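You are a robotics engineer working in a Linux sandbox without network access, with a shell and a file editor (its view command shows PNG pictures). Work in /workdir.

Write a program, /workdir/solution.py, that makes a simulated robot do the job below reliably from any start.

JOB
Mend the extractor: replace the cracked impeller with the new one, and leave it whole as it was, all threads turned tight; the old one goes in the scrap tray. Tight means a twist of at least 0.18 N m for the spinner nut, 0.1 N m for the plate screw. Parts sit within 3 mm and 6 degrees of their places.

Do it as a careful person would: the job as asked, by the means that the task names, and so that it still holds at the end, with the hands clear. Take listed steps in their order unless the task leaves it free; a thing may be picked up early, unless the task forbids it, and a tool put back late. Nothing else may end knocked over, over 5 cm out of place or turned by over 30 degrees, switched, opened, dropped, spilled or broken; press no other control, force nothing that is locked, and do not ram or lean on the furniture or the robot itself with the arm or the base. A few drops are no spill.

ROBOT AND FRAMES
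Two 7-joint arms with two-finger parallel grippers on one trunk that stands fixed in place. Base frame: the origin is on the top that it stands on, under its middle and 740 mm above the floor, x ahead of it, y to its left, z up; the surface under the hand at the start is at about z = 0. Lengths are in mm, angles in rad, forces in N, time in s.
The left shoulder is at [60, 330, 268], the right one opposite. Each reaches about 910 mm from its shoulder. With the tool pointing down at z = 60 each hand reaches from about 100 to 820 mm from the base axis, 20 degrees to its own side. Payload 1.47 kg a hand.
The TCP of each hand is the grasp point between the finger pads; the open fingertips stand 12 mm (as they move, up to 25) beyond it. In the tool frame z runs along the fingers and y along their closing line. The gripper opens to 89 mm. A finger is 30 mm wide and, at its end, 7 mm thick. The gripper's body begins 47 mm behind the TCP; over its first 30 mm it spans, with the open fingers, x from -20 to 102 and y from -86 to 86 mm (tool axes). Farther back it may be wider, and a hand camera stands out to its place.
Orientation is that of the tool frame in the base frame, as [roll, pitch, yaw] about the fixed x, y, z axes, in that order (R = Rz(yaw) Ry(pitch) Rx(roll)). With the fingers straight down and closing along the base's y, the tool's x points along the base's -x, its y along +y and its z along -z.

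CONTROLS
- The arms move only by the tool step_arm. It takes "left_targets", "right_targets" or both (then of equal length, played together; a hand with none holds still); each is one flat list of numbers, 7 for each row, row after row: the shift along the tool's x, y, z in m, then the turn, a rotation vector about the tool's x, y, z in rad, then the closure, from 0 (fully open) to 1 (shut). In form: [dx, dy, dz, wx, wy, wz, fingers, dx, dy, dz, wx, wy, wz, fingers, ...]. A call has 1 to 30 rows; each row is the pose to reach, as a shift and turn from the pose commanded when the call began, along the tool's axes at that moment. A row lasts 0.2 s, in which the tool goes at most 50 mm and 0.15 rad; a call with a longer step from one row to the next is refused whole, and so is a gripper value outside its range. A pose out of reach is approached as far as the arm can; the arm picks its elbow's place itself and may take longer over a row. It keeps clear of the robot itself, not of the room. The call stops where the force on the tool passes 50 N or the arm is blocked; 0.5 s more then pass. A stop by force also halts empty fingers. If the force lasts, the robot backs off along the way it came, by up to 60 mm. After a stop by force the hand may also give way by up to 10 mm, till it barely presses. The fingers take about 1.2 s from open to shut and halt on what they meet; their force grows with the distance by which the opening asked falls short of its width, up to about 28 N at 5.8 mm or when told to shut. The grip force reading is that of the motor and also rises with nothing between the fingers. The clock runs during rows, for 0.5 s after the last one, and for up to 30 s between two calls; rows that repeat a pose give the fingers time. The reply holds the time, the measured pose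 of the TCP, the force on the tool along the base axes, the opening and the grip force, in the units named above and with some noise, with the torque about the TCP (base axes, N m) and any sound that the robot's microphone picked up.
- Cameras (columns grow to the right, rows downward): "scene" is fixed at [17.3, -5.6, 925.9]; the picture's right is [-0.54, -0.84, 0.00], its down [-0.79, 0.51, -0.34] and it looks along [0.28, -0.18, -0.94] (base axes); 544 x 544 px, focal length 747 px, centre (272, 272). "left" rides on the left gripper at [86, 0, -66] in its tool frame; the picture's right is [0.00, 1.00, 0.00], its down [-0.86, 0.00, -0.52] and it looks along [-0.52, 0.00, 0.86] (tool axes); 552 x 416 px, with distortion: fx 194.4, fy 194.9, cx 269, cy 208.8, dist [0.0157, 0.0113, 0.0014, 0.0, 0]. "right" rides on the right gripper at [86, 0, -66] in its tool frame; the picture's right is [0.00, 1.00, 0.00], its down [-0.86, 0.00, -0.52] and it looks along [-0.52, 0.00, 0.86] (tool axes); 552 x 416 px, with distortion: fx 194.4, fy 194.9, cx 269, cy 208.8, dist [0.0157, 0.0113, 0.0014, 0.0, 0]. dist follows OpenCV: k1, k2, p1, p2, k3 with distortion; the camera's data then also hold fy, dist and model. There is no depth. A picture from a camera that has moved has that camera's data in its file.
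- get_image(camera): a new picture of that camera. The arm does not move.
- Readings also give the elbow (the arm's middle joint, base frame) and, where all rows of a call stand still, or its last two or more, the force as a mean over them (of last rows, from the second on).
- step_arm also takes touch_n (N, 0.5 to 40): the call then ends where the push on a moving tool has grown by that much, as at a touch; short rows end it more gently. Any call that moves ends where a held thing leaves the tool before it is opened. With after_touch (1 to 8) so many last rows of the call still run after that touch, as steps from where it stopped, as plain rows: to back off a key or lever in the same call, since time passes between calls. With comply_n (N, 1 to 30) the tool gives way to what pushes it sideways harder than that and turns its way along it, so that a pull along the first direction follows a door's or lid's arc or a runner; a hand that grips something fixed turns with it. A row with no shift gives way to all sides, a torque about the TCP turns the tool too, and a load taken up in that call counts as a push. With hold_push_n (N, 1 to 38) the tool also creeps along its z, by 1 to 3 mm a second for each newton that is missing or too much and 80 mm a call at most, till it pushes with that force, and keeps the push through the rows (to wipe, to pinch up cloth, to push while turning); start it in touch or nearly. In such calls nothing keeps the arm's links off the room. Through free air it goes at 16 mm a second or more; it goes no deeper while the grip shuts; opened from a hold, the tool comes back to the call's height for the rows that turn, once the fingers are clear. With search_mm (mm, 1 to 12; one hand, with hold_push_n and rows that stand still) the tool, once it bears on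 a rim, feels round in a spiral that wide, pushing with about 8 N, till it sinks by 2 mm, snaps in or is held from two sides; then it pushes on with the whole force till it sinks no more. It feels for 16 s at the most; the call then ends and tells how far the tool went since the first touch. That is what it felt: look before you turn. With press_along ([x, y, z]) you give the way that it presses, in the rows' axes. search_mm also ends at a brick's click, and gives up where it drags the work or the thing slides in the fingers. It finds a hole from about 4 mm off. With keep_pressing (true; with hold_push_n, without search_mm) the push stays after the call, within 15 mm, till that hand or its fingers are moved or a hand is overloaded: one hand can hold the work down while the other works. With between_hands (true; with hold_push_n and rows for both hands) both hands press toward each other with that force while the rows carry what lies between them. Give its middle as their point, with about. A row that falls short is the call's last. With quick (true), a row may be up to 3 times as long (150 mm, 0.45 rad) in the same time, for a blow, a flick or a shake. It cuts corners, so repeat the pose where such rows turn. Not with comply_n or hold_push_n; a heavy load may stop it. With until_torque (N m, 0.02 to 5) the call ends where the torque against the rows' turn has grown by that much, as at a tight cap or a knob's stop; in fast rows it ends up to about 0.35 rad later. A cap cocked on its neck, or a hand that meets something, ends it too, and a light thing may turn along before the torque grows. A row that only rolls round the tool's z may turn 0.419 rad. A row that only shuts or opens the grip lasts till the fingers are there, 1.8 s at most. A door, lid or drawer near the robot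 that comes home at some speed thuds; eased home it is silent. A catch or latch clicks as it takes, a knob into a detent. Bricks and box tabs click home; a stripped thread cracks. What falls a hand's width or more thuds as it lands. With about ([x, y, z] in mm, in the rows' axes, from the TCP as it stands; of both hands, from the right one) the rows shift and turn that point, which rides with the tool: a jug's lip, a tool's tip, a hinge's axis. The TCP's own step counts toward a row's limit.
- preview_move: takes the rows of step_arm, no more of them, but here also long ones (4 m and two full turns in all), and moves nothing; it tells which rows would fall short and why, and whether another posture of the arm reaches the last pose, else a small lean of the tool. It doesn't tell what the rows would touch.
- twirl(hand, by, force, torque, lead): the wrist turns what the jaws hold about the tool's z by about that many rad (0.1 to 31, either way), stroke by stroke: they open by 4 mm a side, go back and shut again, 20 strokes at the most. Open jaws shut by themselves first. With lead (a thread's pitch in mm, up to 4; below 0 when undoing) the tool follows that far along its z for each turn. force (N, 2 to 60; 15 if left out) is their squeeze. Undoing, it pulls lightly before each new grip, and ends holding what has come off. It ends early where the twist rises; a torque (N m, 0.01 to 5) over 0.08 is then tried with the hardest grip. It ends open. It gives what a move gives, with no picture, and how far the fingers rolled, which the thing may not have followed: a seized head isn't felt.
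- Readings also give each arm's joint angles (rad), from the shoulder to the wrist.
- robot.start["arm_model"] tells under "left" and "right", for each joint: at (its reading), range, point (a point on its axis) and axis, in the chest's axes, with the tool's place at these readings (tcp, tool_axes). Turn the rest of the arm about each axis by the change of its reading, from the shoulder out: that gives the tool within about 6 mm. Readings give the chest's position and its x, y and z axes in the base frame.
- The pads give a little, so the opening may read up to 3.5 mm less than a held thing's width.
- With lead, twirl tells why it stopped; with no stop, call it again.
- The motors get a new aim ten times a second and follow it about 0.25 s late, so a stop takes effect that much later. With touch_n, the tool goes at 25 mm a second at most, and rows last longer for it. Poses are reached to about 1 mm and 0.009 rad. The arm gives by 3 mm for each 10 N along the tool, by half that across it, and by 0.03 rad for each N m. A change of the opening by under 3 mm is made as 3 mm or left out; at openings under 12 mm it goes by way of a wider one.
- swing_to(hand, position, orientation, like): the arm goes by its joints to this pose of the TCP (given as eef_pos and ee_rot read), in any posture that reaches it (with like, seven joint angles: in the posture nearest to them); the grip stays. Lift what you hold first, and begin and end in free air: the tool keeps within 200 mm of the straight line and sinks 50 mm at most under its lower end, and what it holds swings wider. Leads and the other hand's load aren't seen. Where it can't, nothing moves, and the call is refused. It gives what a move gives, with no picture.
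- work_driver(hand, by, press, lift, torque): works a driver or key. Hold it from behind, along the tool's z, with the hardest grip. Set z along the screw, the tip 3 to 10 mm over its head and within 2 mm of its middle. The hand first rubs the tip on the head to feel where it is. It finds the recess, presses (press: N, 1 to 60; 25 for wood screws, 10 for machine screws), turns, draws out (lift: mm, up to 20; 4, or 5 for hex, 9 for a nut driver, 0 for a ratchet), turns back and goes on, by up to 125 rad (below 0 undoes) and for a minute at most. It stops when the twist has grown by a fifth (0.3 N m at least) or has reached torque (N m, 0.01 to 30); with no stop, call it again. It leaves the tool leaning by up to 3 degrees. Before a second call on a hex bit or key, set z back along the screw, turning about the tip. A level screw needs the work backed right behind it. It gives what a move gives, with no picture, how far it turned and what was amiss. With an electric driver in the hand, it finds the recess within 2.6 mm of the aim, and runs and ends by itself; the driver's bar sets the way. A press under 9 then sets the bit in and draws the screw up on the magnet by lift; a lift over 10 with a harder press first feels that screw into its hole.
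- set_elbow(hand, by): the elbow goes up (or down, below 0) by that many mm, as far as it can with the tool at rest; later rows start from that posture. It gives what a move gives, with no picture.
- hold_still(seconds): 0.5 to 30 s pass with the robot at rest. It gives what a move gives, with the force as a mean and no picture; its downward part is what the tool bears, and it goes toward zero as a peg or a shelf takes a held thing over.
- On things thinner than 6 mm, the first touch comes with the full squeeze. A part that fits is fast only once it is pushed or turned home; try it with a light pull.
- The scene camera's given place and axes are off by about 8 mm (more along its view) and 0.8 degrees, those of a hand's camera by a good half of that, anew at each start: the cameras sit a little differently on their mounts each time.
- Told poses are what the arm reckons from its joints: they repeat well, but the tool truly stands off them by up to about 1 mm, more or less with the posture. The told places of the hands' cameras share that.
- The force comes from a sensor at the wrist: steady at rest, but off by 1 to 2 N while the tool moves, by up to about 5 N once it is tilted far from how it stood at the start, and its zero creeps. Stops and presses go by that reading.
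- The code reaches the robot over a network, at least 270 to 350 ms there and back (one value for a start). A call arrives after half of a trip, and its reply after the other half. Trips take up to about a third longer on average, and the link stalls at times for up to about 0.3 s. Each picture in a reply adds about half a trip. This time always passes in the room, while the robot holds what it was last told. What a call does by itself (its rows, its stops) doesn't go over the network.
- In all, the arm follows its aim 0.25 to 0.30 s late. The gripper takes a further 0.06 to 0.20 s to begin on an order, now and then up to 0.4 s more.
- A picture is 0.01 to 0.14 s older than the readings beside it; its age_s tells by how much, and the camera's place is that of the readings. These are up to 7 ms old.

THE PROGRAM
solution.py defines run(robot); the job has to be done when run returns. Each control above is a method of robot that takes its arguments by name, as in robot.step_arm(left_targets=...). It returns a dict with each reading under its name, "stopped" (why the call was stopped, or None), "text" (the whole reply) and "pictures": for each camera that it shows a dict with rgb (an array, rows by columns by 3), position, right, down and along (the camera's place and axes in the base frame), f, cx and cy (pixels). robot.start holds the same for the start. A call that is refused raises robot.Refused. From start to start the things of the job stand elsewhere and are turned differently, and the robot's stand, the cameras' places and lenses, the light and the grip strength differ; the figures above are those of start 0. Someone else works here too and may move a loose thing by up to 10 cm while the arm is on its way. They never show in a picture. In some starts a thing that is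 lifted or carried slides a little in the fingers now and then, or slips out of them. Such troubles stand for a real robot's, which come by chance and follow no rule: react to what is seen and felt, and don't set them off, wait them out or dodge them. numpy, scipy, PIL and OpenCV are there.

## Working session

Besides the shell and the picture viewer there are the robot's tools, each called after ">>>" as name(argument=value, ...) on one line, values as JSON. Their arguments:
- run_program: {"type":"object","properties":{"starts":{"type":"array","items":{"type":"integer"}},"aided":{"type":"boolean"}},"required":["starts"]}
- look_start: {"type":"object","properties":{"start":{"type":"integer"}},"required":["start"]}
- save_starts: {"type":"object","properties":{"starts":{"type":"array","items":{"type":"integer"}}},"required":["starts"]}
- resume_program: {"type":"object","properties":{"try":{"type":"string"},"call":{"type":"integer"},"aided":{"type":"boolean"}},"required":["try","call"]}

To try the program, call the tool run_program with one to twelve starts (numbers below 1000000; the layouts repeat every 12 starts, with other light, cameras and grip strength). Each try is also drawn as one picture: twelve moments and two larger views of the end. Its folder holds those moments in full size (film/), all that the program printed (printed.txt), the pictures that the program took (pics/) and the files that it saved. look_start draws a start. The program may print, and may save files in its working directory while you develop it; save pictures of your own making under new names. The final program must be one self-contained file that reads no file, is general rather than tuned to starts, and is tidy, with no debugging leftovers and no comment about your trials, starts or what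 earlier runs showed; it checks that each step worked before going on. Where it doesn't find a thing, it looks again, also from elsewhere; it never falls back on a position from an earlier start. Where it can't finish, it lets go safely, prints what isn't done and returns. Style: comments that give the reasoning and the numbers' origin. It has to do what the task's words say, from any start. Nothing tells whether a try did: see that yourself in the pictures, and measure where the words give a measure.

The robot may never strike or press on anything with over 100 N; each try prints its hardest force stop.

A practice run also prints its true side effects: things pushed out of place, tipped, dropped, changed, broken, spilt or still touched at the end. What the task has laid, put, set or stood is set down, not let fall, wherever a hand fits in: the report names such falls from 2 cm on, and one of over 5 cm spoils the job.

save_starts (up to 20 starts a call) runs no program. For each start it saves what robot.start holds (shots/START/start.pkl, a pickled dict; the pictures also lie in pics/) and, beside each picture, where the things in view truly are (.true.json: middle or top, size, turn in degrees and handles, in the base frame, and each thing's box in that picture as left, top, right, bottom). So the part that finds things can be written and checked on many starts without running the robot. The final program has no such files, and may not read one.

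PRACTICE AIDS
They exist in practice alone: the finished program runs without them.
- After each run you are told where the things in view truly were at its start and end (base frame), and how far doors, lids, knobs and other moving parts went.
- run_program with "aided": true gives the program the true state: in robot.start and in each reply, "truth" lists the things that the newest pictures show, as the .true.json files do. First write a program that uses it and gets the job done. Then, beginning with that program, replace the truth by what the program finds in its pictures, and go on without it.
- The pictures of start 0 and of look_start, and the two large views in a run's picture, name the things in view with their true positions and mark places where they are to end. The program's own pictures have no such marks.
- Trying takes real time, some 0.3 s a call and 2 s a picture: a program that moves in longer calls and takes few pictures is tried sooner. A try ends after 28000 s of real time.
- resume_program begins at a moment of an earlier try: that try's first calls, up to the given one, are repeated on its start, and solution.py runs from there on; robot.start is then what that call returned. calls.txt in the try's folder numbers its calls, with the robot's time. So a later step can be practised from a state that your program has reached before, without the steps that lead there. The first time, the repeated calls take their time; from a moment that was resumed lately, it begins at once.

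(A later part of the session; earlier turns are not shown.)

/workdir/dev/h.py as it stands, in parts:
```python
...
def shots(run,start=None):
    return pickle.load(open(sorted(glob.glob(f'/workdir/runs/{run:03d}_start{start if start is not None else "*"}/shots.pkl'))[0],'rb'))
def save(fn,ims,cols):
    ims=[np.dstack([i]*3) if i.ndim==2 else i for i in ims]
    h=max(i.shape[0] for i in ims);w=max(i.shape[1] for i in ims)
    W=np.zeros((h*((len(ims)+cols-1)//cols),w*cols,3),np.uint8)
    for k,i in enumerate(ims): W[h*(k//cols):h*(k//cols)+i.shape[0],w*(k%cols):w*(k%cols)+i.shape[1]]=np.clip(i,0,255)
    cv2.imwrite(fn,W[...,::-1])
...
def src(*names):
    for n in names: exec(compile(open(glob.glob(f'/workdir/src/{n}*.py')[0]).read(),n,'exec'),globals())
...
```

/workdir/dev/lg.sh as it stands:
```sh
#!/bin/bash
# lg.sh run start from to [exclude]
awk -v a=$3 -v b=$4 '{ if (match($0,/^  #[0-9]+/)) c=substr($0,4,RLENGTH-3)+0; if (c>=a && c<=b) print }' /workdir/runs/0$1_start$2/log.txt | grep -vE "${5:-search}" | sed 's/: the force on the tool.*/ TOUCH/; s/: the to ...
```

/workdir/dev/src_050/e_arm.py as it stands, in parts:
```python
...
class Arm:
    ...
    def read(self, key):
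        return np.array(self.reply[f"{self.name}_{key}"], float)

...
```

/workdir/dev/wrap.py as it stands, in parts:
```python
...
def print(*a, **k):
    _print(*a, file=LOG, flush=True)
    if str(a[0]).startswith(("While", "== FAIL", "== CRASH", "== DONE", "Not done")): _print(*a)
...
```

```bash
cd /workdir; for s in 186 187 189 185 188 191; do echo "=== $s"; a=$(grep '== STEP 8' runs/050_start$s/log.txt | sed 's/.*call \([0-9]*\).*/\1/'); bash dev/lg.sh 50 $s $a $((a+32)) "search|unreach|moved 0.0" | cut -c1-125 | awk '/== STEP 9/{exit} {print}' | awk '!/^fit/ || $0!=prev {print} {prev=$0}'; done
```

```text
=== 186
#467 t913 r release n5 (175.3 -44.5 136.9 y143.3 l-0.2,0.2) F[ 0.1 0. -0.3] Mz0.00 w44.4 
== STEP 8 putting on the plate at call 467 cpu 30
#469 t918 r travel n19 (175.1 -45.9 140.0 y11.8 l0.2,0.1) F[ 0.4 0.3 -0.2] Mz0.00 w88.8 
fit[49] housing x1 (174.5 -45.2 0.0 y326.5 l0.0,0.0) share 0.97 moved 1.2 
fit[49] housing x1 (174.5 -45.2 0.0 y326.5 l0.0,0.0) share 0.97 moved 1.9 
#472 t923 r travel n15 (358.9 -500.5 87.1 y-29.7 l-0.1,0.2) F[0.6 0. 0. ] Mz0.01 w88.8 
fit[50] plate x1 (359.6 -501.3 0.0 y-74.8 l0.0,0.0) share 0.99 moved 1.2 
#474 t925 r align n3 (359.9 -501.3 86.3 y-29.7 l-0.1,0.2) F[ 0.7 0. -0.2] Mz0.00 w88.8 
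#475 t929 r fetch n14 t5 (359.9 -500.9 20.7 y-29.7 l-0.1,0.2) F[ 0.4 -0.1 0. ] Mz0.00 w88.8 
#476 t930 r grip n1 (359.8 -500.8 20.9 y-29.7 l-0.1,0.2) F[0.4 0. 0.4] Mz0.03 w82.1 
#479 t950 r centre_screws n86 (359.8 -500.4 21.2 y-29.7 l-0.1,0.2) F[ 0.6 0.3 -0.2] Mz0.02 w82.1 
#480 t953 r lift n10 t7 (359.3 -501.4 44.5 y-29.7 l-0.1,0.2) F[ 0.6 0.4 -1.6] Mz0.00 w82.1 
#481 t955 r lift n5 (359.5 -501.6 98.8 y-29.8 l0.1,-0.1) F[ 0.5 0.1 -1.4] Mz0.01 w82.1 
#483 t960 r travel n22 (174.1 -45.0 99.0 y11.7 l0.0,-0.2) F[ 0.4 0. -1.4] Mz0.00 w82.1 
fit[51] plate x1 (173.8 -45.5 77.8 y-33.5 l0.0,-0.2) share 0.93 moved 0.9 
fit[51] plate x1 (173.9 -45.5 77.6 y-33.5 l0.3,-0.3) share 0.93 moved 1.1 
fit[51] plate x1 (173.8 -45.5 77.8 y-33.5 l0.0,-0.2) share 0.93 moved 5.6 
fit[51] plate x1 (173.9 -45.5 77.5 y-33.5 l0.4,-0.2) share 0.93 moved 5.9 
fit[51] plate x1 (178.5 -43.7 79.8 y-33.3 l0.0,-0.2) share 0.27 moved 2.0 
fit[51] plate x1 (178.6 -43.8 79.7 y-33.4 l0.2,-0.2) share 0.27 moved 1.8 
#485 t963 r align n3 (174.9 -45.2 86.2 y11.6 l0.0,-0.2) F[ 0.4 0.3 -1.3] Mz0.01 w82.1 
#486 t964 r lower n5 t3 (175.1 -44.9 80.2 y11.6 l0.2,-0.2) F[-0.1 -0.3 -2.8] Mz-0.03 w82.1 row 4 TOUCH
#487 t968 r wiggle n18 h3 (175.4 -45.7 77.0 y11.7 l0.0,-0.9) F[ 1.9 -3.1 1.3] Mz0.00 w82.1 
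#488 t970 r lower n2 t3 (175.4 -45.6 76.8 y11.7 l0.2,-0.9) F[0.5 1. 3.4] Mz-0.06 w82.1 row 2 TOUCH
#489 t974 r wiggle n18 h3 (176.0 -44.8 77.1 y11.6 l0.0,-0.8) F[ 0.8 1.9 -1.5] Mz0.02 w82.1 
#490 t975 r lower n2 t3 (175.4 -44.5 77.4 y11.6 l0.1,-0.7) F[ 1. -1.5 -1.1] Mz-0.06 w82.1 row 1 TOUCH
#491 t980 r wiggle n18 h3 (175.9 -44.6 77.9 y11.4 l0.0,-0.6) F[ 1.9 -1.3 2.1] Mz-0.19 w82.1 
#492 t980 r lower n3 t3 (175.4 -44.3 78.0 y11.6 l0.0,-0.7) F[0.3 0.7 4.4] Mz-0.11 w82.1 row 1 TOUCH
#493 t985 r wiggle n18 h3 (177.2 -43.9 79.7 y11.5 l-0.1,-0.5) F[ 3.9 -1.2 2.9] Mz0.00 w82.1 
#494 t986 r lower n3 t3 (176.8 -43.9 80.1 y11.8 l-0.1,-0.2) F[ 1.9 -0.4 0.8] Mz0.10 w82.1 row 2 TOUCH
While putting on the plate: the plate doesn't go into its place.
#495 t987 l free_hands n1 (308.3 328.2 473.0 y-25.8 l-0.1,0.1) F[-0.2 0.3 -0.1] Mz0.01 w38.5 
#496 t988 r free_hands n1 (177.1 -44.5 80.9 y11.6 l-0.0,0.2) F[ 0.5 0.2 -1.2] Mz0.01 w82.1 
#497 t991 r lift n10 t7 (177.5 -43.9 105.5 y11.6 l-0.1,0.1) F[ 0.2 0.1 -1.5] Mz0.00 w82.1 
#498 t992 r lift n1 (176.9 -44.3 106.7 y11.6 l-0.1,0.1) F[ 0.4 0.1 -1.5] Mz0.00 w82.1 
=== 187
#458 t973 l release n5 (165.6 118.1 137.6 y-124.3 l0.1,0.2) F[-0.1 -0.7 0.2] Mz0.01 w44.5 
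== STEP 8 putting on the plate at call 458 cpu 34
#460 t977 l travel n12 (165.4 118.9 139.9 y-49.1 l0.1,0.2) F[-0.7 -0.2 -0.2] Mz0.02 w89.0 
fit[43] housing x1 (164.9 118.3 0.0 y264.2 l0.0,0.0) share 0.99 moved 1.1 
fit[43] housing x1 (164.9 118.3 0.0 y264.2 l0.0,0.0) share 0.99 moved 2.1 
#463 t982 l travel n14 (478.8 421.9 87.3 y40.9 l0.1,0.0) F[-0.6 -0.1 0. ] Mz0.02 w89.0 
fit[44] plate x1 (480.6 419.7 0.0 y-4.5 l0.0,0.0) share 1.00 moved 0.8 
#465 t984 l align n3 (480.1 420.5 86.7 y40.8 l0.1,0.0) F[-0.7 -0.5 0.2] Mz0.02 w89.0 
#466 t986 l align n3 (480.3 419.4 86.3 y40.4 l0.1,0.0) F[-1. -0.6 -0.2] Mz0.01 w89.0 
#467 t989 l fetch n14 t5 (481.0 419.8 20.8 y40.4 l0.1,0.0) F[-0.7 -0.1 -0.2] Mz0.02 w89.0 
#468 t992 l grip n1 (480.9 419.8 20.9 y40.4 l0.1,0.0) F[-0.7 -0.2 0. ] Mz0.01 w81.9 
#471 t1012 l centre_screws n86 (480.8 419.9 20.8 y40.4 l0.1,0.0) F[-1.2 -0.3 -0.2] Mz-0.01 w81.9 
#472 t1014 l lift n10 t7 (480.8 419.8 44.3 y40.4 l0.1,0.0) F[-0.6 -0.3 -1.5] Mz0.02 w81.9 
#473 t1016 l lift n5 (480.1 419.9 98.3 y40.4 l0.1,0.0) F[-0.6 -0.2 -1.4] Mz0.01 w81.9 
#475 t1022 l travel n24 (164.6 118.7 96.5 y-50.8 l-0.2,-0.0) F[-1.1 -0.4 -1.2] Mz0.01 w81.9 
fit[45] plate x1 (164.9 118.1 75.2 y-95.5 l-0.2,-0.0) share 0.94 moved 1.0 
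fit[45] plate x1 (164.9 118.2 75.4 y-95.5 l-0.2,0.2) share 0.94 moved 0.8 
fit[45] plate x1 (164.9 118.1 75.2 y-95.5 l-0.2,-0.0) share 0.94 moved 6.7 
fit[45] plate x1 (164.9 118.2 75.4 y-95.5 l-0.2,0.1) share 0.94 moved 6.6 
fit[45] plate x1 (164.9 118.1 75.2 y-95.5 l-0.2,-0.0) share 0.94 moved 5.4 
fit[45] plate x1 (164.9 118.2 75.4 y-95.5 l-0.2,0.1) share 0.94 moved 5.5 
#477 t1025 l align n3 (164.6 118.6 84.2 y-50.8 l-0.2,-0.0) F[-1.3 -0.4 -1.4] Mz0.02 w81.9 
#478 t1026 l lower n4 t3 (164.4 119.2 80.8 y-50.9 l-0.1,0.0) F[-1.4 0.3 -3.4] Mz0.04 w81.9 row 3 TOUCH
#479 t1031 l wiggle n18 h3 (164.8 117.9 72.7 y-51.2 l-0.2,-0.0) F[ 1.3 -0.2 2.3] Mz-0.07 w81.9 
#480 t1032 l lower n1 t3 (164.8 118.0 72.7 y-51.2 l-0.2,-0.1) F[ 0.1 -0.3 0.7] Mz-0.08 w81.9 row 1 TOUCH
#481 t1033 l grip n1 (164.6 118.5 72.6 y-51.2 l-0.2,-0.1) F[-0.7 -0.5 -0.1] Mz0.01 w89.0 
#482 t1035 l release n5 (163.7 118.4 139.0 y-51.2 l-0.2,-0.0) F[-0.5 -0.7 0.3] Mz0.01 w89.0 
=== 189
#436 t883 l release n5 (175.1 110.2 137.3 y-56.6 l0.1,0.5) F[ 0. 0.4 -0.1] Mz-0.01 w44.3 
== STEP 8 putting on the plate at call 436 cpu 28
#438 t885 l travel n3 (174.5 112.3 140.2 y-50.1 l0.1,-0.1) F[-0.1 0.4 0.2] Mz-0.02 w88.7 
fit[43] housing x1 (174.6 110.6 0.0 y267.2 l0.0,0.0) share 0.99 moved 2.0 
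fit[43] housing x1 (174.6 110.6 0.0 y267.2 l0.0,0.0) share 0.99 moved 0.6 
#441 t891 l travel n23 (140.8 580.4 86.1 y72.2 l0.1,0.1) F[-0.2 0.6 0.3] Mz-0.01 w88.7 
fit[44] plate x1 (140.9 580.4 0.0 y27.2 l0.0,0.0) share 0.99 moved 0.4 
fit[44] plate x1 (140.9 580.4 0.0 y27.2 l0.0,0.0) share 0.99 moved 0.5 
#443 t893 l align n3 (140.7 580.2 86.6 y72.2 l0.1,0.1) F[0. 0.5 0.3] Mz-0.02 w88.7 
#444 t897 l fetch n14 t5 (140.4 580.4 20.8 y72.2 l0.1,0.1) F[-0.2 0.7 0.5] Mz-0.01 w88.7 
#445 t899 l grip n1 (140.0 580.1 21.1 y72.2 l0.1,0.1) F[0.1 0.2 1.1] Mz0.02 w82.2 
#448 t918 l centre_screws n86 (141.2 580.3 20.8 y72.2 l0.2,-0.1) F[-0.2 0.8 0.2] Mz-0.02 w82.2 
#449 t921 l lift n10 t7 (140.5 580.2 44.3 y72.2 l0.1,-0.0) F[ 0.1 0.7 -0.9] Mz-0.02 w82.2 
#450 t923 l lift n5 (140.6 579.6 98.7 y72.2 l0.1,0.1) F[-0.2 0.6 -0.8] Mz-0.02 w82.2 
#453 t932 l travel n32 (174.6 111.2 98.4 y-47.5 l-0.2,-0.1) F[-0.1 0.7 -0.6] Mz-0.02 w82.2 
fit[45] plate x1 (175.1 110.5 77.0 y-92.4 l-0.2,-0.1) share 0.93 moved 1.2 
fit[45] plate x1 (175.0 110.6 77.3 y-92.4 l-0.3,0.2) share 0.93 moved 0.9 
fit[45] plate x1 (175.1 110.5 77.0 y-92.4 l-0.2,-0.1) share 0.93 moved 6.8 
fit[45] plate x1 (175.0 110.6 77.3 y-92.4 l-0.3,0.2) share 0.93 moved 6.7 
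fit[45] plate x1 (175.1 110.5 77.0 y-92.4 l-0.2,-0.1) share 0.93 moved 5.3 
fit[45] plate x1 (175.0 110.6 77.3 y-92.4 l-0.3,0.2) share 0.93 moved 5.4 
#455 t934 l align n3 (174.5 111.4 85.0 y-48.0 l0.0,-0.4) F[ 0.1 0.5 -0.5] Mz-0.03 w82.2 
#456 t935 l lower n4 t3 (174.6 111.2 79.9 y-48.0 l0.1,-0.5) F[-0.2 0.2 1.2] Mz-0.01 w82.2 row 3 TOUCH
#457 t940 l wiggle n18 h3 (174.9 111.7 80.2 y-48.2 l0.1,-0.4) F[-0.1 0.2 0.6] Mz-0.03 w82.2 
#458 t941 l lower n3 t3 (174.9 111.7 80.2 y-48.2 l0.2,-0.4) F[ 0. 0.4 -0.3] Mz-0.02 w82.2 row 2 TOUCH
#459 t946 l wiggle n18 h3 (175.5 111.3 80.1 y-48.0 l0.1,-0.4) F[ 0.1 -0.2 0.5] Mz-0.07 w82.2 
#460 t947 l lower n3 t3 (175.6 111.3 80.1 y-47.9 l0.2,-0.4) F[0.1 0.1 0.5] Mz-0.04 w82.2 row 2 TOUCH
#461 t951 l wiggle n18 h3 (175.6 110.9 80.5 y-48.2 l-0.3,-0.3) F[ 1.8 -1.4 1.7] Mz-0.17 w82.2 
#462 t952 l lower n3 t3 (174.7 111.1 80.4 y-48.1 l-0.3,-0.4) F[ 0.5 -0.2 0.4] Mz-0.07 w82.2 row 2 TOUCH
#463 t957 l wiggle n18 h3 (176.0 110.2 80.1 y-47.9 l0.1,-0.5) F[ 2.7 -1.3 1.8] Mz-0.13 w82.2 
#464 t958 l lower n3 t3 (175.4 110.8 80.2 y-47.8 l0.0,-0.6) F[0.7 0.2 0.9] Mz-0.07 w82.2 row 2 TOUCH
While putting on the plate: the plate doesn't go into its place.
#465 t959 l free_hands n1 (175.5 110.8 80.9 y-47.8 l0.2,-0.5) F[ 0.1 0.4 -0.3] Mz-0.03 w82.2 
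#466 t960 r free_hands n1 (307.9 -328.4 467.6 y26.1 l-0.1,0.3) F[ 0.6 0. -0.1] Mz0.00 w0.0 
#467 t963 l lift n10 t7 (175.5 110.6 105.1 y-47.8 l0.3,-0.4) F[ 0. 0.6 -0.9] Mz-0.01 w82.2 
#468 t964 l lift n1 (175.4 110.7 105.7 y-47.8 l0.3,-0.4) F[ 0. 0.6 -0.8] Mz-0.01 w82.2 
=== 185
#436 t855 r release n5 (214.4 -48.2 137.4 y132.6 l-0.2,0.2) F[-0.5 -0.1 0. ] Mz0.00 w44.5 
== STEP 8 putting on the plate at call 436 cpu 28
#438 t860 r travel n16 (214.9 -48.4 139.6 y28.1 l0.1,-0.0) F[-0.6 -0.2 0.2] Mz0.00 w88.8 
fit[40] housing x1 (214.6 -49.3 0.0 y253.6 l0.0,0.0) share 0.99 moved 0.4 
#441 t865 r travel n15 (401.2 -519.6 86.6 y-57.6 l0.1,-0.0) F[-0.7 0.1 0.2] Mz0.00 w88.8 
fit[41] plate x1 (399.5 -520.4 0.0 y-192.7 l0.0,0.0) share 0.99 moved 0.4 
#443 t867 r align n3 (400.7 -520.3 87.0 y-57.6 l0.1,-0.0) F[-0.6 -0.1 0.1] Mz0.00 w88.8 
#444 t868 r align n3 (400.0 -520.1 86.2 y-57.6 l0.1,-0.0) F[-0.6 -0.1 0.4] Mz0.00 w88.8 
#445 t870 r align n3 (399.8 -520.0 86.7 y-57.6 l0.1,-0.0) F[-0.7 -0.1 0.1] Mz0.00 w88.8 
#446 t873 r fetch n14 t5 (399.2 -520.5 20.5 y-57.6 l0.1,-0.0) F[-0.6 -0.2 0.2] Mz0.00 w88.8 
#447 t875 r grip n1 (399.4 -520.5 20.7 y-57.5 l0.1,-0.0) F[-0.6 -0.1 0. ] Mz-0.01 w82.0 
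#450 t895 r centre_screws n86 (399.3 -519.9 20.9 y-57.6 l0.1,-0.0) F[-0.9 0.3 0.6] Mz-0.05 w82.0 
#451 t898 r lift n10 t7 (399.4 -520.1 44.2 y-57.6 l0.1,-0.0) F[-0.4 -0.1 -1.1] Mz0.00 w82.0 
#452 t900 r lift n5 (399.0 -519.9 98.7 y-57.6 l0.1,-0.0) F[-0.6 0. -1.3] Mz-0.01 w82.0 
#454 t906 r travel n26 (216.1 -48.6 97.1 y28.4 l-0.2,0.3) F[-0.7 -0.2 -1.1] Mz0.00 w82.0 
fit[42] plate x1 (216.2 -48.9 75.9 y-106.8 l-0.2,0.3) share 0.93 moved 0.7 
fit[42] plate x1 (216.1 -48.9 76.0 y-106.8 l-0.3,0.2) share 0.93 moved 0.6 
fit[42] plate x1 (216.2 -48.9 75.9 y-106.8 l-0.2,0.3) share 0.93 moved 6.0 
fit[42] plate x1 (216.1 -48.9 76.1 y-106.8 l-0.3,0.2) share 0.93 moved 5.9 
fit[42] plate x1 (216.2 -48.9 75.9 y-106.8 l-0.2,0.3) share 0.93 moved 6.1 
fit[42] plate x1 (216.2 -48.9 76.0 y-106.8 l-0.3,0.2) share 0.93 moved 6.1 
#456 t908 r align n3 (214.8 -49.1 84.3 y28.9 l-0.3,0.2) F[-0.5 -0.1 -1. ] Mz0.00 w82.0 
#457 t910 r lower n4 t3 (215.0 -48.8 73.2 y28.9 l-0.3,0.2) F[-0.7 0. -0.8] Mz-0.01 w82.0 row 4 TOUCH
#458 t911 r grip n1 (214.9 -48.7 72.9 y28.8 l-0.2,0.1) F[-0.5 0.1 0.1] Mz-0.01 w88.8 
#459 t913 r release n5 (215.1 -49.0 138.9 y28.8 l-0.2,0.1) F[-0.6 -0.2 -0.2] Mz0.00 w88.8 
=== 188
#440 t888 r release n5 (191.9 -134.0 136.5 y95.6 l-0.2,-0.0) F[-0.2 -0.4 0.1] Mz-0.01 w44.5 
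== STEP 8 putting on the plate at call 440 cpu 27
#442 t890 r travel n3 (190.3 -134.9 139.4 y92.4 l-0.1,0.1) F[-0.3 -0.5 -0.1] Mz-0.01 w88.9 
fit[42] housing x1 (191.1 -135.5 0.0 y316.8 l0.0,0.0) share 0.99 moved 0.4 
#445 t896 r travel n21 (401.8 -519.0 86.4 y-57.5 l-0.2,-0.1) F[-0.3 -0.5 0.1] Mz0.00 w88.9 
fit[43] plate x1 (400.7 -520.1 0.0 y-192.6 l0.0,0.0) share 0.99 moved 0.4 
#447 t898 r align n3 (401.5 -519.1 86.9 y-57.5 l-0.2,-0.1) F[-0.4 -0.5 0.1] Mz-0.01 w88.9 
#448 t899 r align n3 (400.6 -519.9 86.1 y-57.5 l-0.2,-0.1) F[-0.3 -0.4 0. ] Mz0.00 w88.9 
#449 t903 r fetch n14 t5 (400.5 -520.2 19.6 y-57.5 l-0.1,-0.2) F[-0.3 -0.2 -0.3] Mz-0.01 w88.9 
#450 t905 r grip n1 (400.5 -520.2 20.4 y-57.4 l0.0,0.0) F[-0.4 -0.1 1. ] Mz-0.05 w82.1 
#453 t925 r centre_screws n86 (400.5 -519.3 20.5 y-57.4 l0.1,0.0) F[-0.5 -0.2 0.7] Mz-0.04 w82.1 
#454 t928 r lift n10 t7 (400.2 -520.5 44.5 y-57.4 l0.0,0.0) F[-0.3 -0.5 -1.1] Mz-0.01 w82.1 
#455 t929 r lift n5 (400.3 -520.4 98.2 y-57.4 l0.0,0.0) F[-0.2 -0.6 -1.1] Mz0.00 w82.1 
#457 t936 r travel n27 (192.2 -135.1 98.4 y91.5 l-0.1,-0.1) F[-0.4 -0.6 -0.9] Mz0.01 w82.1 
fit[44] plate x1 (191.9 -135.4 77.7 y-43.6 l-0.1,-0.1) share 0.94 moved 0.5 
fit[44] plate x1 (191.9 -135.4 77.7 y-43.6 l-0.1,-0.1) share 0.94 moved 5.7 
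fit[44] plate x1 (191.9 -135.4 77.8 y-43.6 l-0.1,-0.2) share 0.94 moved 5.6 
fit[44] plate x1 (191.9 -135.4 77.7 y-43.6 l-0.1,-0.1) share 0.94 moved 6.4 
#459 t938 r align n3 (192.4 -135.0 84.9 y91.5 l0.0,-0.1) F[-0.3 -0.5 -1.2] Mz0.00 w82.1 
#460 t940 r align n3 (191.5 -134.4 86.0 y92.0 l-0.1,-0.1) F[-0.4 -0.6 -1.1] Mz-0.01 w82.1 
#461 t941 r align n3 (191.6 -135.1 84.9 y92.0 l-0.1,-0.1) F[-0.3 -0.3 -1. ] Mz0.00 w82.1 
#462 t943 r lower n5 t3 (191.8 -135.1 72.3 y92.0 l-0.1,-0.1) F[-1.1 -1.3 1.6] Mz0.08 w82.1 row 5 TOUCH
#463 t945 r grip n1 (191.8 -135.1 72.2 y92.0 l-0.1,-0.1) F[-0.5 -0.4 0.2] Mz0.00 w88.9 
#464 t946 r release n5 (191.7 -135.2 139.0 y92.0 l-0.1,-0.2) F[-0.2 -0.3 0.4] Mz0.00 w88.9 
=== 191
#474 t935 l release n5 (216.9 -188.1 135.4 y25.4 l-0.3,0.0) F[ 0. 0.1 -0.4] Mz0.00 w44.5 
== STEP 8 putting on the plate at call 474 cpu 29
#476 t939 l travel n10 (214.1 -186.3 140.0 y-36.0 l-0.2,0.0) F[ 0.1 0. -0.4] Mz-0.01 w88.7 
fit[43] housing x1 (214.4 -188.6 0.0 y278.6 l0.0,0.0) share 0.99 moved 2.1 
fit[43] housing x1 (214.4 -188.6 0.0 y278.6 l0.0,0.0) share 0.99 moved 0.4 
#479 t944 l travel n16 (378.8 341.2 85.9 y30.6 l-0.3,0.1) F[ 0. 0.1 -0.4] Mz0.00 w88.7 
fit[44] plate x1 (379.8 340.0 0.0 y-14.6 l0.0,0.0) share 1.00 moved 0.2 
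#481 t946 l align n3 (379.1 340.1 85.8 y30.5 l0.0,-0.0) F[ 0.6 0.6 -0.5] Mz-0.01 w88.7 
#482 t947 l align n3 (379.8 339.8 87.0 y30.5 l0.0,-0.0) F[ 0.2 0.6 -0.9] Mz0.00 w88.7 
#483 t950 l fetch n14 t5 (379.5 339.5 20.8 y30.5 l0.1,0.0) F[ 0.2 0.6 -0.3] Mz-0.01 w88.7 
#484 t953 l grip n1 (379.2 339.6 20.8 y30.5 l0.0,-0.0) F[-0.3 0.7 -0.7] Mz-0.02 w82.1 
#487 t972 l centre_screws n86 (379.4 340.3 20.8 y30.5 l0.0,-0.1) F[ 0.3 0.4 -0.4] Mz-0.01 w82.1 
#488 t975 l lift n10 t7 (379.5 340.0 44.9 y30.5 l0.0,-0.0) F[ 0.4 0.4 -1.8] Mz-0.01 w82.1 
#489 t977 l lift n5 (379.5 340.7 98.8 y30.5 l0.0,-0.0) F[ 0.6 0.5 -2. ] Mz-0.01 w82.1 
#491 t984 l travel n28 (213.5 -188.4 99.8 y-36.3 l0.1,0.1) F[ 0.4 0. -1.6] Mz0.00 w82.1 
fit[45] plate x1 (213.6 -188.1 78.5 y-81.4 l0.1,0.1) share 0.94 moved 0.9 
fit[45] plate x1 (213.7 -188.1 78.3 y-81.4 l0.3,-0.0) share 0.94 moved 1.1 
fit[45] plate x1 (213.6 -188.1 78.5 y-81.4 l0.1,0.1) share 0.94 moved 6.0 
fit[45] plate x1 (213.7 -188.1 78.3 y-81.4 l0.2,-0.0) share 0.94 moved 6.1 
fit[45] plate x1 (213.6 -188.1 78.5 y-81.4 l0.1,0.1) share 0.94 moved 6.2 
fit[45] plate x1 (213.7 -188.1 78.3 y-81.4 l0.3,-0.1) share 0.94 moved 6.1 
#493 t986 l align n3 (213.7 -188.2 86.4 y-36.3 l0.1,-0.1) F[ 0.4 0.4 -1.9] Mz-0.01 w82.1 
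#494 t988 l align n3 (214.4 -189.1 86.0 y-36.3 l0.1,-0.1) F[ 0.2 0.7 -2. ] Mz0.00 w82.1 
#495 t990 l lower n5 t3 (214.6 -189.6 72.8 y-36.3 l-0.0,-0.1) F[-0.3 1.7 0.5] Mz0.06 w82.1 row 5 TOUCH
#496 t991 l grip n1 (214.7 -189.6 72.7 y-36.3 l-0.0,-0.1) F[ 0. 0.7 -0.7] Mz-0.01 w88.7 
#497 t993 l release n5 (214.2 -189.5 138.8 y-36.3 l0.0,0.0) F[ 0.1 0.5 -0.6] Mz-0.01 w88.7 
```

```bash
cd /workdir; cat dev/h.py | head -70; cat dev/e86.py; for s in $(seq 168 179); do echo -n "$s: "; grep -E " (lower|wiggle) " runs/049_start$s/log.txt | awk '{z=$8; if ($4=="wiggle") z=$9; } /w8[12]\./ {print}' | sed 's/.* \(lower\|wiggle\) [^(]*([-0-9.]* [-0-9.]* \([0-9.]*\).*F\[ *[-0-9.]* *[-0-9.]* *\([-0-9.]*\) *\].*/\1:\2(\3)/' | tr '\n' ' '; echo; done
```

```text
import sys,glob,pickle,json,time
import numpy as np, cv2
np.set_printoptions(precision=2, suppress=True, linewidth=220)
def shots(run,start=None):
    return pickle.load(open(sorted(glob.glob(f'/workdir/runs/{run:03d}_start{start if start is not None else "*"}/shots.pkl'))[0],'rb'))
def save(fn,ims,cols):
    ims=[np.dstack([i]*3) if i.ndim==2 else i for i in ims]
    h=max(i.shape[0] for i in ims);w=max(i.shape[1] for i in ims)
    W=np.zeros((h*((len(ims)+cols-1)//cols),w*cols,3),np.uint8)
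    for k,i in enumerate(ims): W[h*(k//cols):h*(k//cols)+i.shape[0],w*(k%cols):w*(k%cols)+i.shape[1]]=np.clip(i,0,255)
    cv2.imwrite(fn,W[...,::-1])
def truth(S,name):
    for P in S:
        for t in P.get('truth') or []:
            if t['name']==name and 'centre' in t: return np.r_[t['centre'],t['yaw']]
def src(*names):
    for n in names: exec(compile(open(glob.glob(f'/workdir/src/{n}*.py')[0]).read(),n,'exec'),globals())
def view(P,mount=None):
    o=np.array(P['position']);C=np.array([P['right'],P['down'],P['along']]).T
    a=np.arctan2(.52,.854); M=np.array([[0,1,0],[-np.cos(a),0,-np.sin(a)],[-np.sin(a),0,np.cos(a)]]).T
    tool=P['pose'] if 'pose' in P else pose_of(P['p'],P['R']@FLIP,0)
    return View(P,tool,P['w'],np.zeros(6) if mount is None else mount)
def draw(v,part,p,scale=2,box=None):
    im=cv2.resize(v.rgb.astype(np.uint8),None,fx=scale,fy=scale,interpolation=cv2.INTER_CUBIC)
    im[cv2.resize(v.clear,None,fx=scale,fy=scale)==0,2]=255
    eye=(v.camera()[0]-p[:3])@frame(p); allp=[]
    for e in part.edges:
        pts=e.points
        if e.foot is not None: pts=np.where((np.sum((eye-pts)*e.normals,1)>0)[:,None],e.foot,pts)
        uv=(v.project(place(p,pts))+.5)*scale-.5; allp.append(uv)
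        for q in uv: cv2.circle(im,(int(q[0]*8),int(q[1]*8)),10,(255,0,255),-1,cv2.LINE_AA,3)
    if box:
        c=np.vstack(allp).mean(0); im=cv2.getRectSubPix(im,(box,box),(float(c[0]),float(c[1])))
    return im
def fake(tool,w=89,rgb=None):
    a=np.arctan2(.52,.854); M=np.array([[0,1,0],[-np.cos(a),0,-np.sin(a)],[-np.sin(a),0,np.cos(a)]]).T
    R=frame(tool)@FLIP; C=R@M
    P=dict(rgb=np.zeros((416,552,3),np.uint8) if rgb is None else rgb,position=tool[:3]+R@[86.4,0,-66.6],right=C[:,0],down=C[:,1],along=C[:,2],f=194.4,fy=194.9,cx=269,cy=208.8,dist=[0.0157,0.0113,0.0014,0,0])
    return View(P,tool,w,np.zeros(6))
def unproject(v,uv):
    K=np.array([[v.focal[0],0,v.centre[0]],[0,v.focal[1],v.centre[1]],[0,0,1]]); o,C=v.camera()
    xy=cv2.undistortPoints(np.array(uv,float).reshape(-1,1,2),K,v.dist).reshape(-1,2); d=np.c_[xy,np.ones(len(xy))]@C.T
    return o,d
def onplane(v,uv,p,axis,val):
    o,d=unproject(v,uv); F=frame(p); o=(o-p[:3])@F; d=d@F
    return o+d*((val-o[axis])/d[:,axis])[:,None]
def flat(v,p,z,half,cell):
    G=grid((0,0),half,cell,z); return v.sample(v.rgb,v.project(place(p,G)))[::-1]
class Stub:
    class Refused(Exception): pass
    def __init__(s): s.start=pickle.load(open(sorted(glob.glob('/workdir/shots/*/start.pkl'))[0],'rb'))
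def offjob(run,start,k='end'):
    job=Job(Stub()); S=pickle.loads(pickle.load(open(f'/workdir/runs/{run:03d}_start{start}/snaps.pkl','rb'))[k][1])
    for p in job.room.parts: p.pose=S['parts'].get(p.name)
    for a in job.arms:
        d=S['arms'][a.name]; a.mount[:]=d['mount']; a.aim=a.rest.copy(); a.opening=89
    job.room.easel,job.room.table,w=S['room']
    job.room.walls=w if len(w)==3 else (*w,max(MAP[job.room.table][:,0].max(),595 if start%12==4 else 0))
    if run<=35:
        e,w=job.room.easel,job.room.walls; job.room.easel=None; job.room.walls=(-1e9,1e9,1e9); x,y,_=MAP[job.room.table].T
        job.room.table|=(job.room.distance(MAP)<20)&np.all((MAP>=[x.min(),y.min(),0])&(MAP<=[x.max(),y.max(),0]),-1); job.room.easel,job.room.walls=e,w
    vars(job).update(S['job']); return job
exec(open('dev/h.py').read()); src('a','b','c')
plate=Part("plate", 75.5, 15, QUARTER, [Edge(square(75, 4, 20), "blue", foot=square(75, 0, 20))])
rim=Part("rim",80,60,QUARTER,[Edge(square(80,0,20),"white")])
def measure(P):
    v=view(P,P['mount']); held=P['held']; g=compose(P['pose'],held)
    p,sh=fit([v],plate,g,np.array([5,5,5,0.03,0.02,0.02]),5)
    eye=(v.camera()[0]-p[:3])@frame(p); res=[]
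    for ax in (0,1):
        sg=np.sign(eye[ax]); n=np.zeros(3); n[ax]=sg; t=np.zeros(3); t[1-ax]=1
        s=np.linspace(-45,55,30)*np.sign(eye[1-ax]); o=[]
        for half,z,ch in((75,4,'blue'),(80,60-p[2],'white')):
            pts=n*half+s[:,None]*t+[0,0,z]; e=Edge((pts,np.tile(n,(30,1))),ch)
            f,ac,vis,ok=v.trace(e,place(p,pts),e.normals@frame(p).T,4)
            if ok.sum()<10: o.append((np.nan,np.nan)); continue
            w=onplane(v,f[ok],p,2,z); o.append(np.polyfit(w[:,1-ax],w[:,ax]*sg-half,1))
        d=np.subtract(o[0],o[1]); res+= [d[1]*sg, d[0]*sg*(1 if ax else -1)*61]
    hs=[]
    for sc in SCREWS:
        h0=compose(p,pose((61*np.sign(sc[0]),0),4,0)); q,a=fit([v],SCREW_HEAD,h0,np.array([3,3,0,0,0,0]),5)
        hs.append((np.linalg.norm(h0[:3]-v.camera()[0]),a,((q-h0)[:3]@frame(p))[:2]))
    hs.sort(key=lambda h:h[0]); S=np.sign(eye[:2])
    return p,sh,np.array([res[0],res[2]])*S,(res[1],res[3]),[(a,o*S) for d,a,o in hs]
if __name__=='__main__':
  for s in range(157,168):
    S=shots(48,s)
    for P in [P for P in S if P['load']=='plate' and P['step']==8 and 'dip_plate' in P['who']][:2]:
        p,sh,off,yaw,hs=measure(P)
        print(s,'z %.1f (%.1f) lean %s sh %.2f'%(p[2],compose(P['pose'],P['held'])[2],np.degrees(p[4:]).round(1),sh),'plate-rim',off,'yaw',np.array(yaw),'near %.1f'%hs[0][0],hs[0][1],'far %.1f'%hs[1][0],hs[1][1])
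168: lower:20.1(1.4) lower:72.7(-0.4) lower:21.1(0.4) lower:72.9(-0.7) 
169: lower:22.0(-0.6) lower:74.4(-0.2) 
170: 
171: lower:19.4(-0.7) lower:73.3(0.6) 
172: lower:21.4(-0.2) lower:80.4(-3.4) wiggle:72.5(0.4) lower:72.5(1.5) 
173: lower:20.6(-0.3) lower:72.4(-0.6) 
174: lower:20.4(0.5) lower:79.0(-8.) wiggle:73.4(-0.7) lower:73.0(0.7) lower:25.6(-1.2) lower:73.4(-1.3) 
175: lower:19.7(-0.2) lower:73.8(-1.) 
176: lower:20.6(0.4) lower:81.7(-0.5) wiggle:75.2(0.7) lower:75.1(-0.3) 
177: lower:19.8(0.5) lower:78.4(-10.4) wiggle:72.1(1.4) lower:72.0(0.9) lower:20.7(-0.5) lower:72.6(0.1) 
178: lower:21.0(0.6) lower:72.5(0.6) 
179: lower:21.0(-1.8) lower:72.7(-0.2) lower:20.7(-0.8) lower:73.0(-1.4) 
```

```bash
cd /workdir; cat > dev/e91.py <<'E'
exec(open('dev/h.py').read()); src('a','b','c')
ims=[]
for s,ks in ((186,(51,52)),(187,(45,47)),(189,(45,46))):
    S=shots(50,s)
    for k in ks:
        P=S[k]; print(s,k,P['call'],P['load'],P['who'][-4:])
        ims.append(cv2.resize(P['rgb'][40:330,80:470],None,fx=2,fy=2,interpolation=cv2.INTER_CUBIC))
save('v1.png',ims,2)
E
python3 dev/e91.py
```

```text
186 51 484 plate ['works', 'put_on_plate', 'bring_square', 'check_load']
186 52 501 plate ['works', 'free_hands', 'park', 'check_load']
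187 45 476 plate ['works', 'put_on_plate', 'bring_square', 'check_load']
187 47 491 driver ['<lambda>', 'turn_screws', 'take_driver', 'check_load']
189 45 454 plate ['works', 'put_on_plate', 'bring_square', 'check_load']
189 46 472 plate ['works', 'free_hands', 'park', 'check_load']
```

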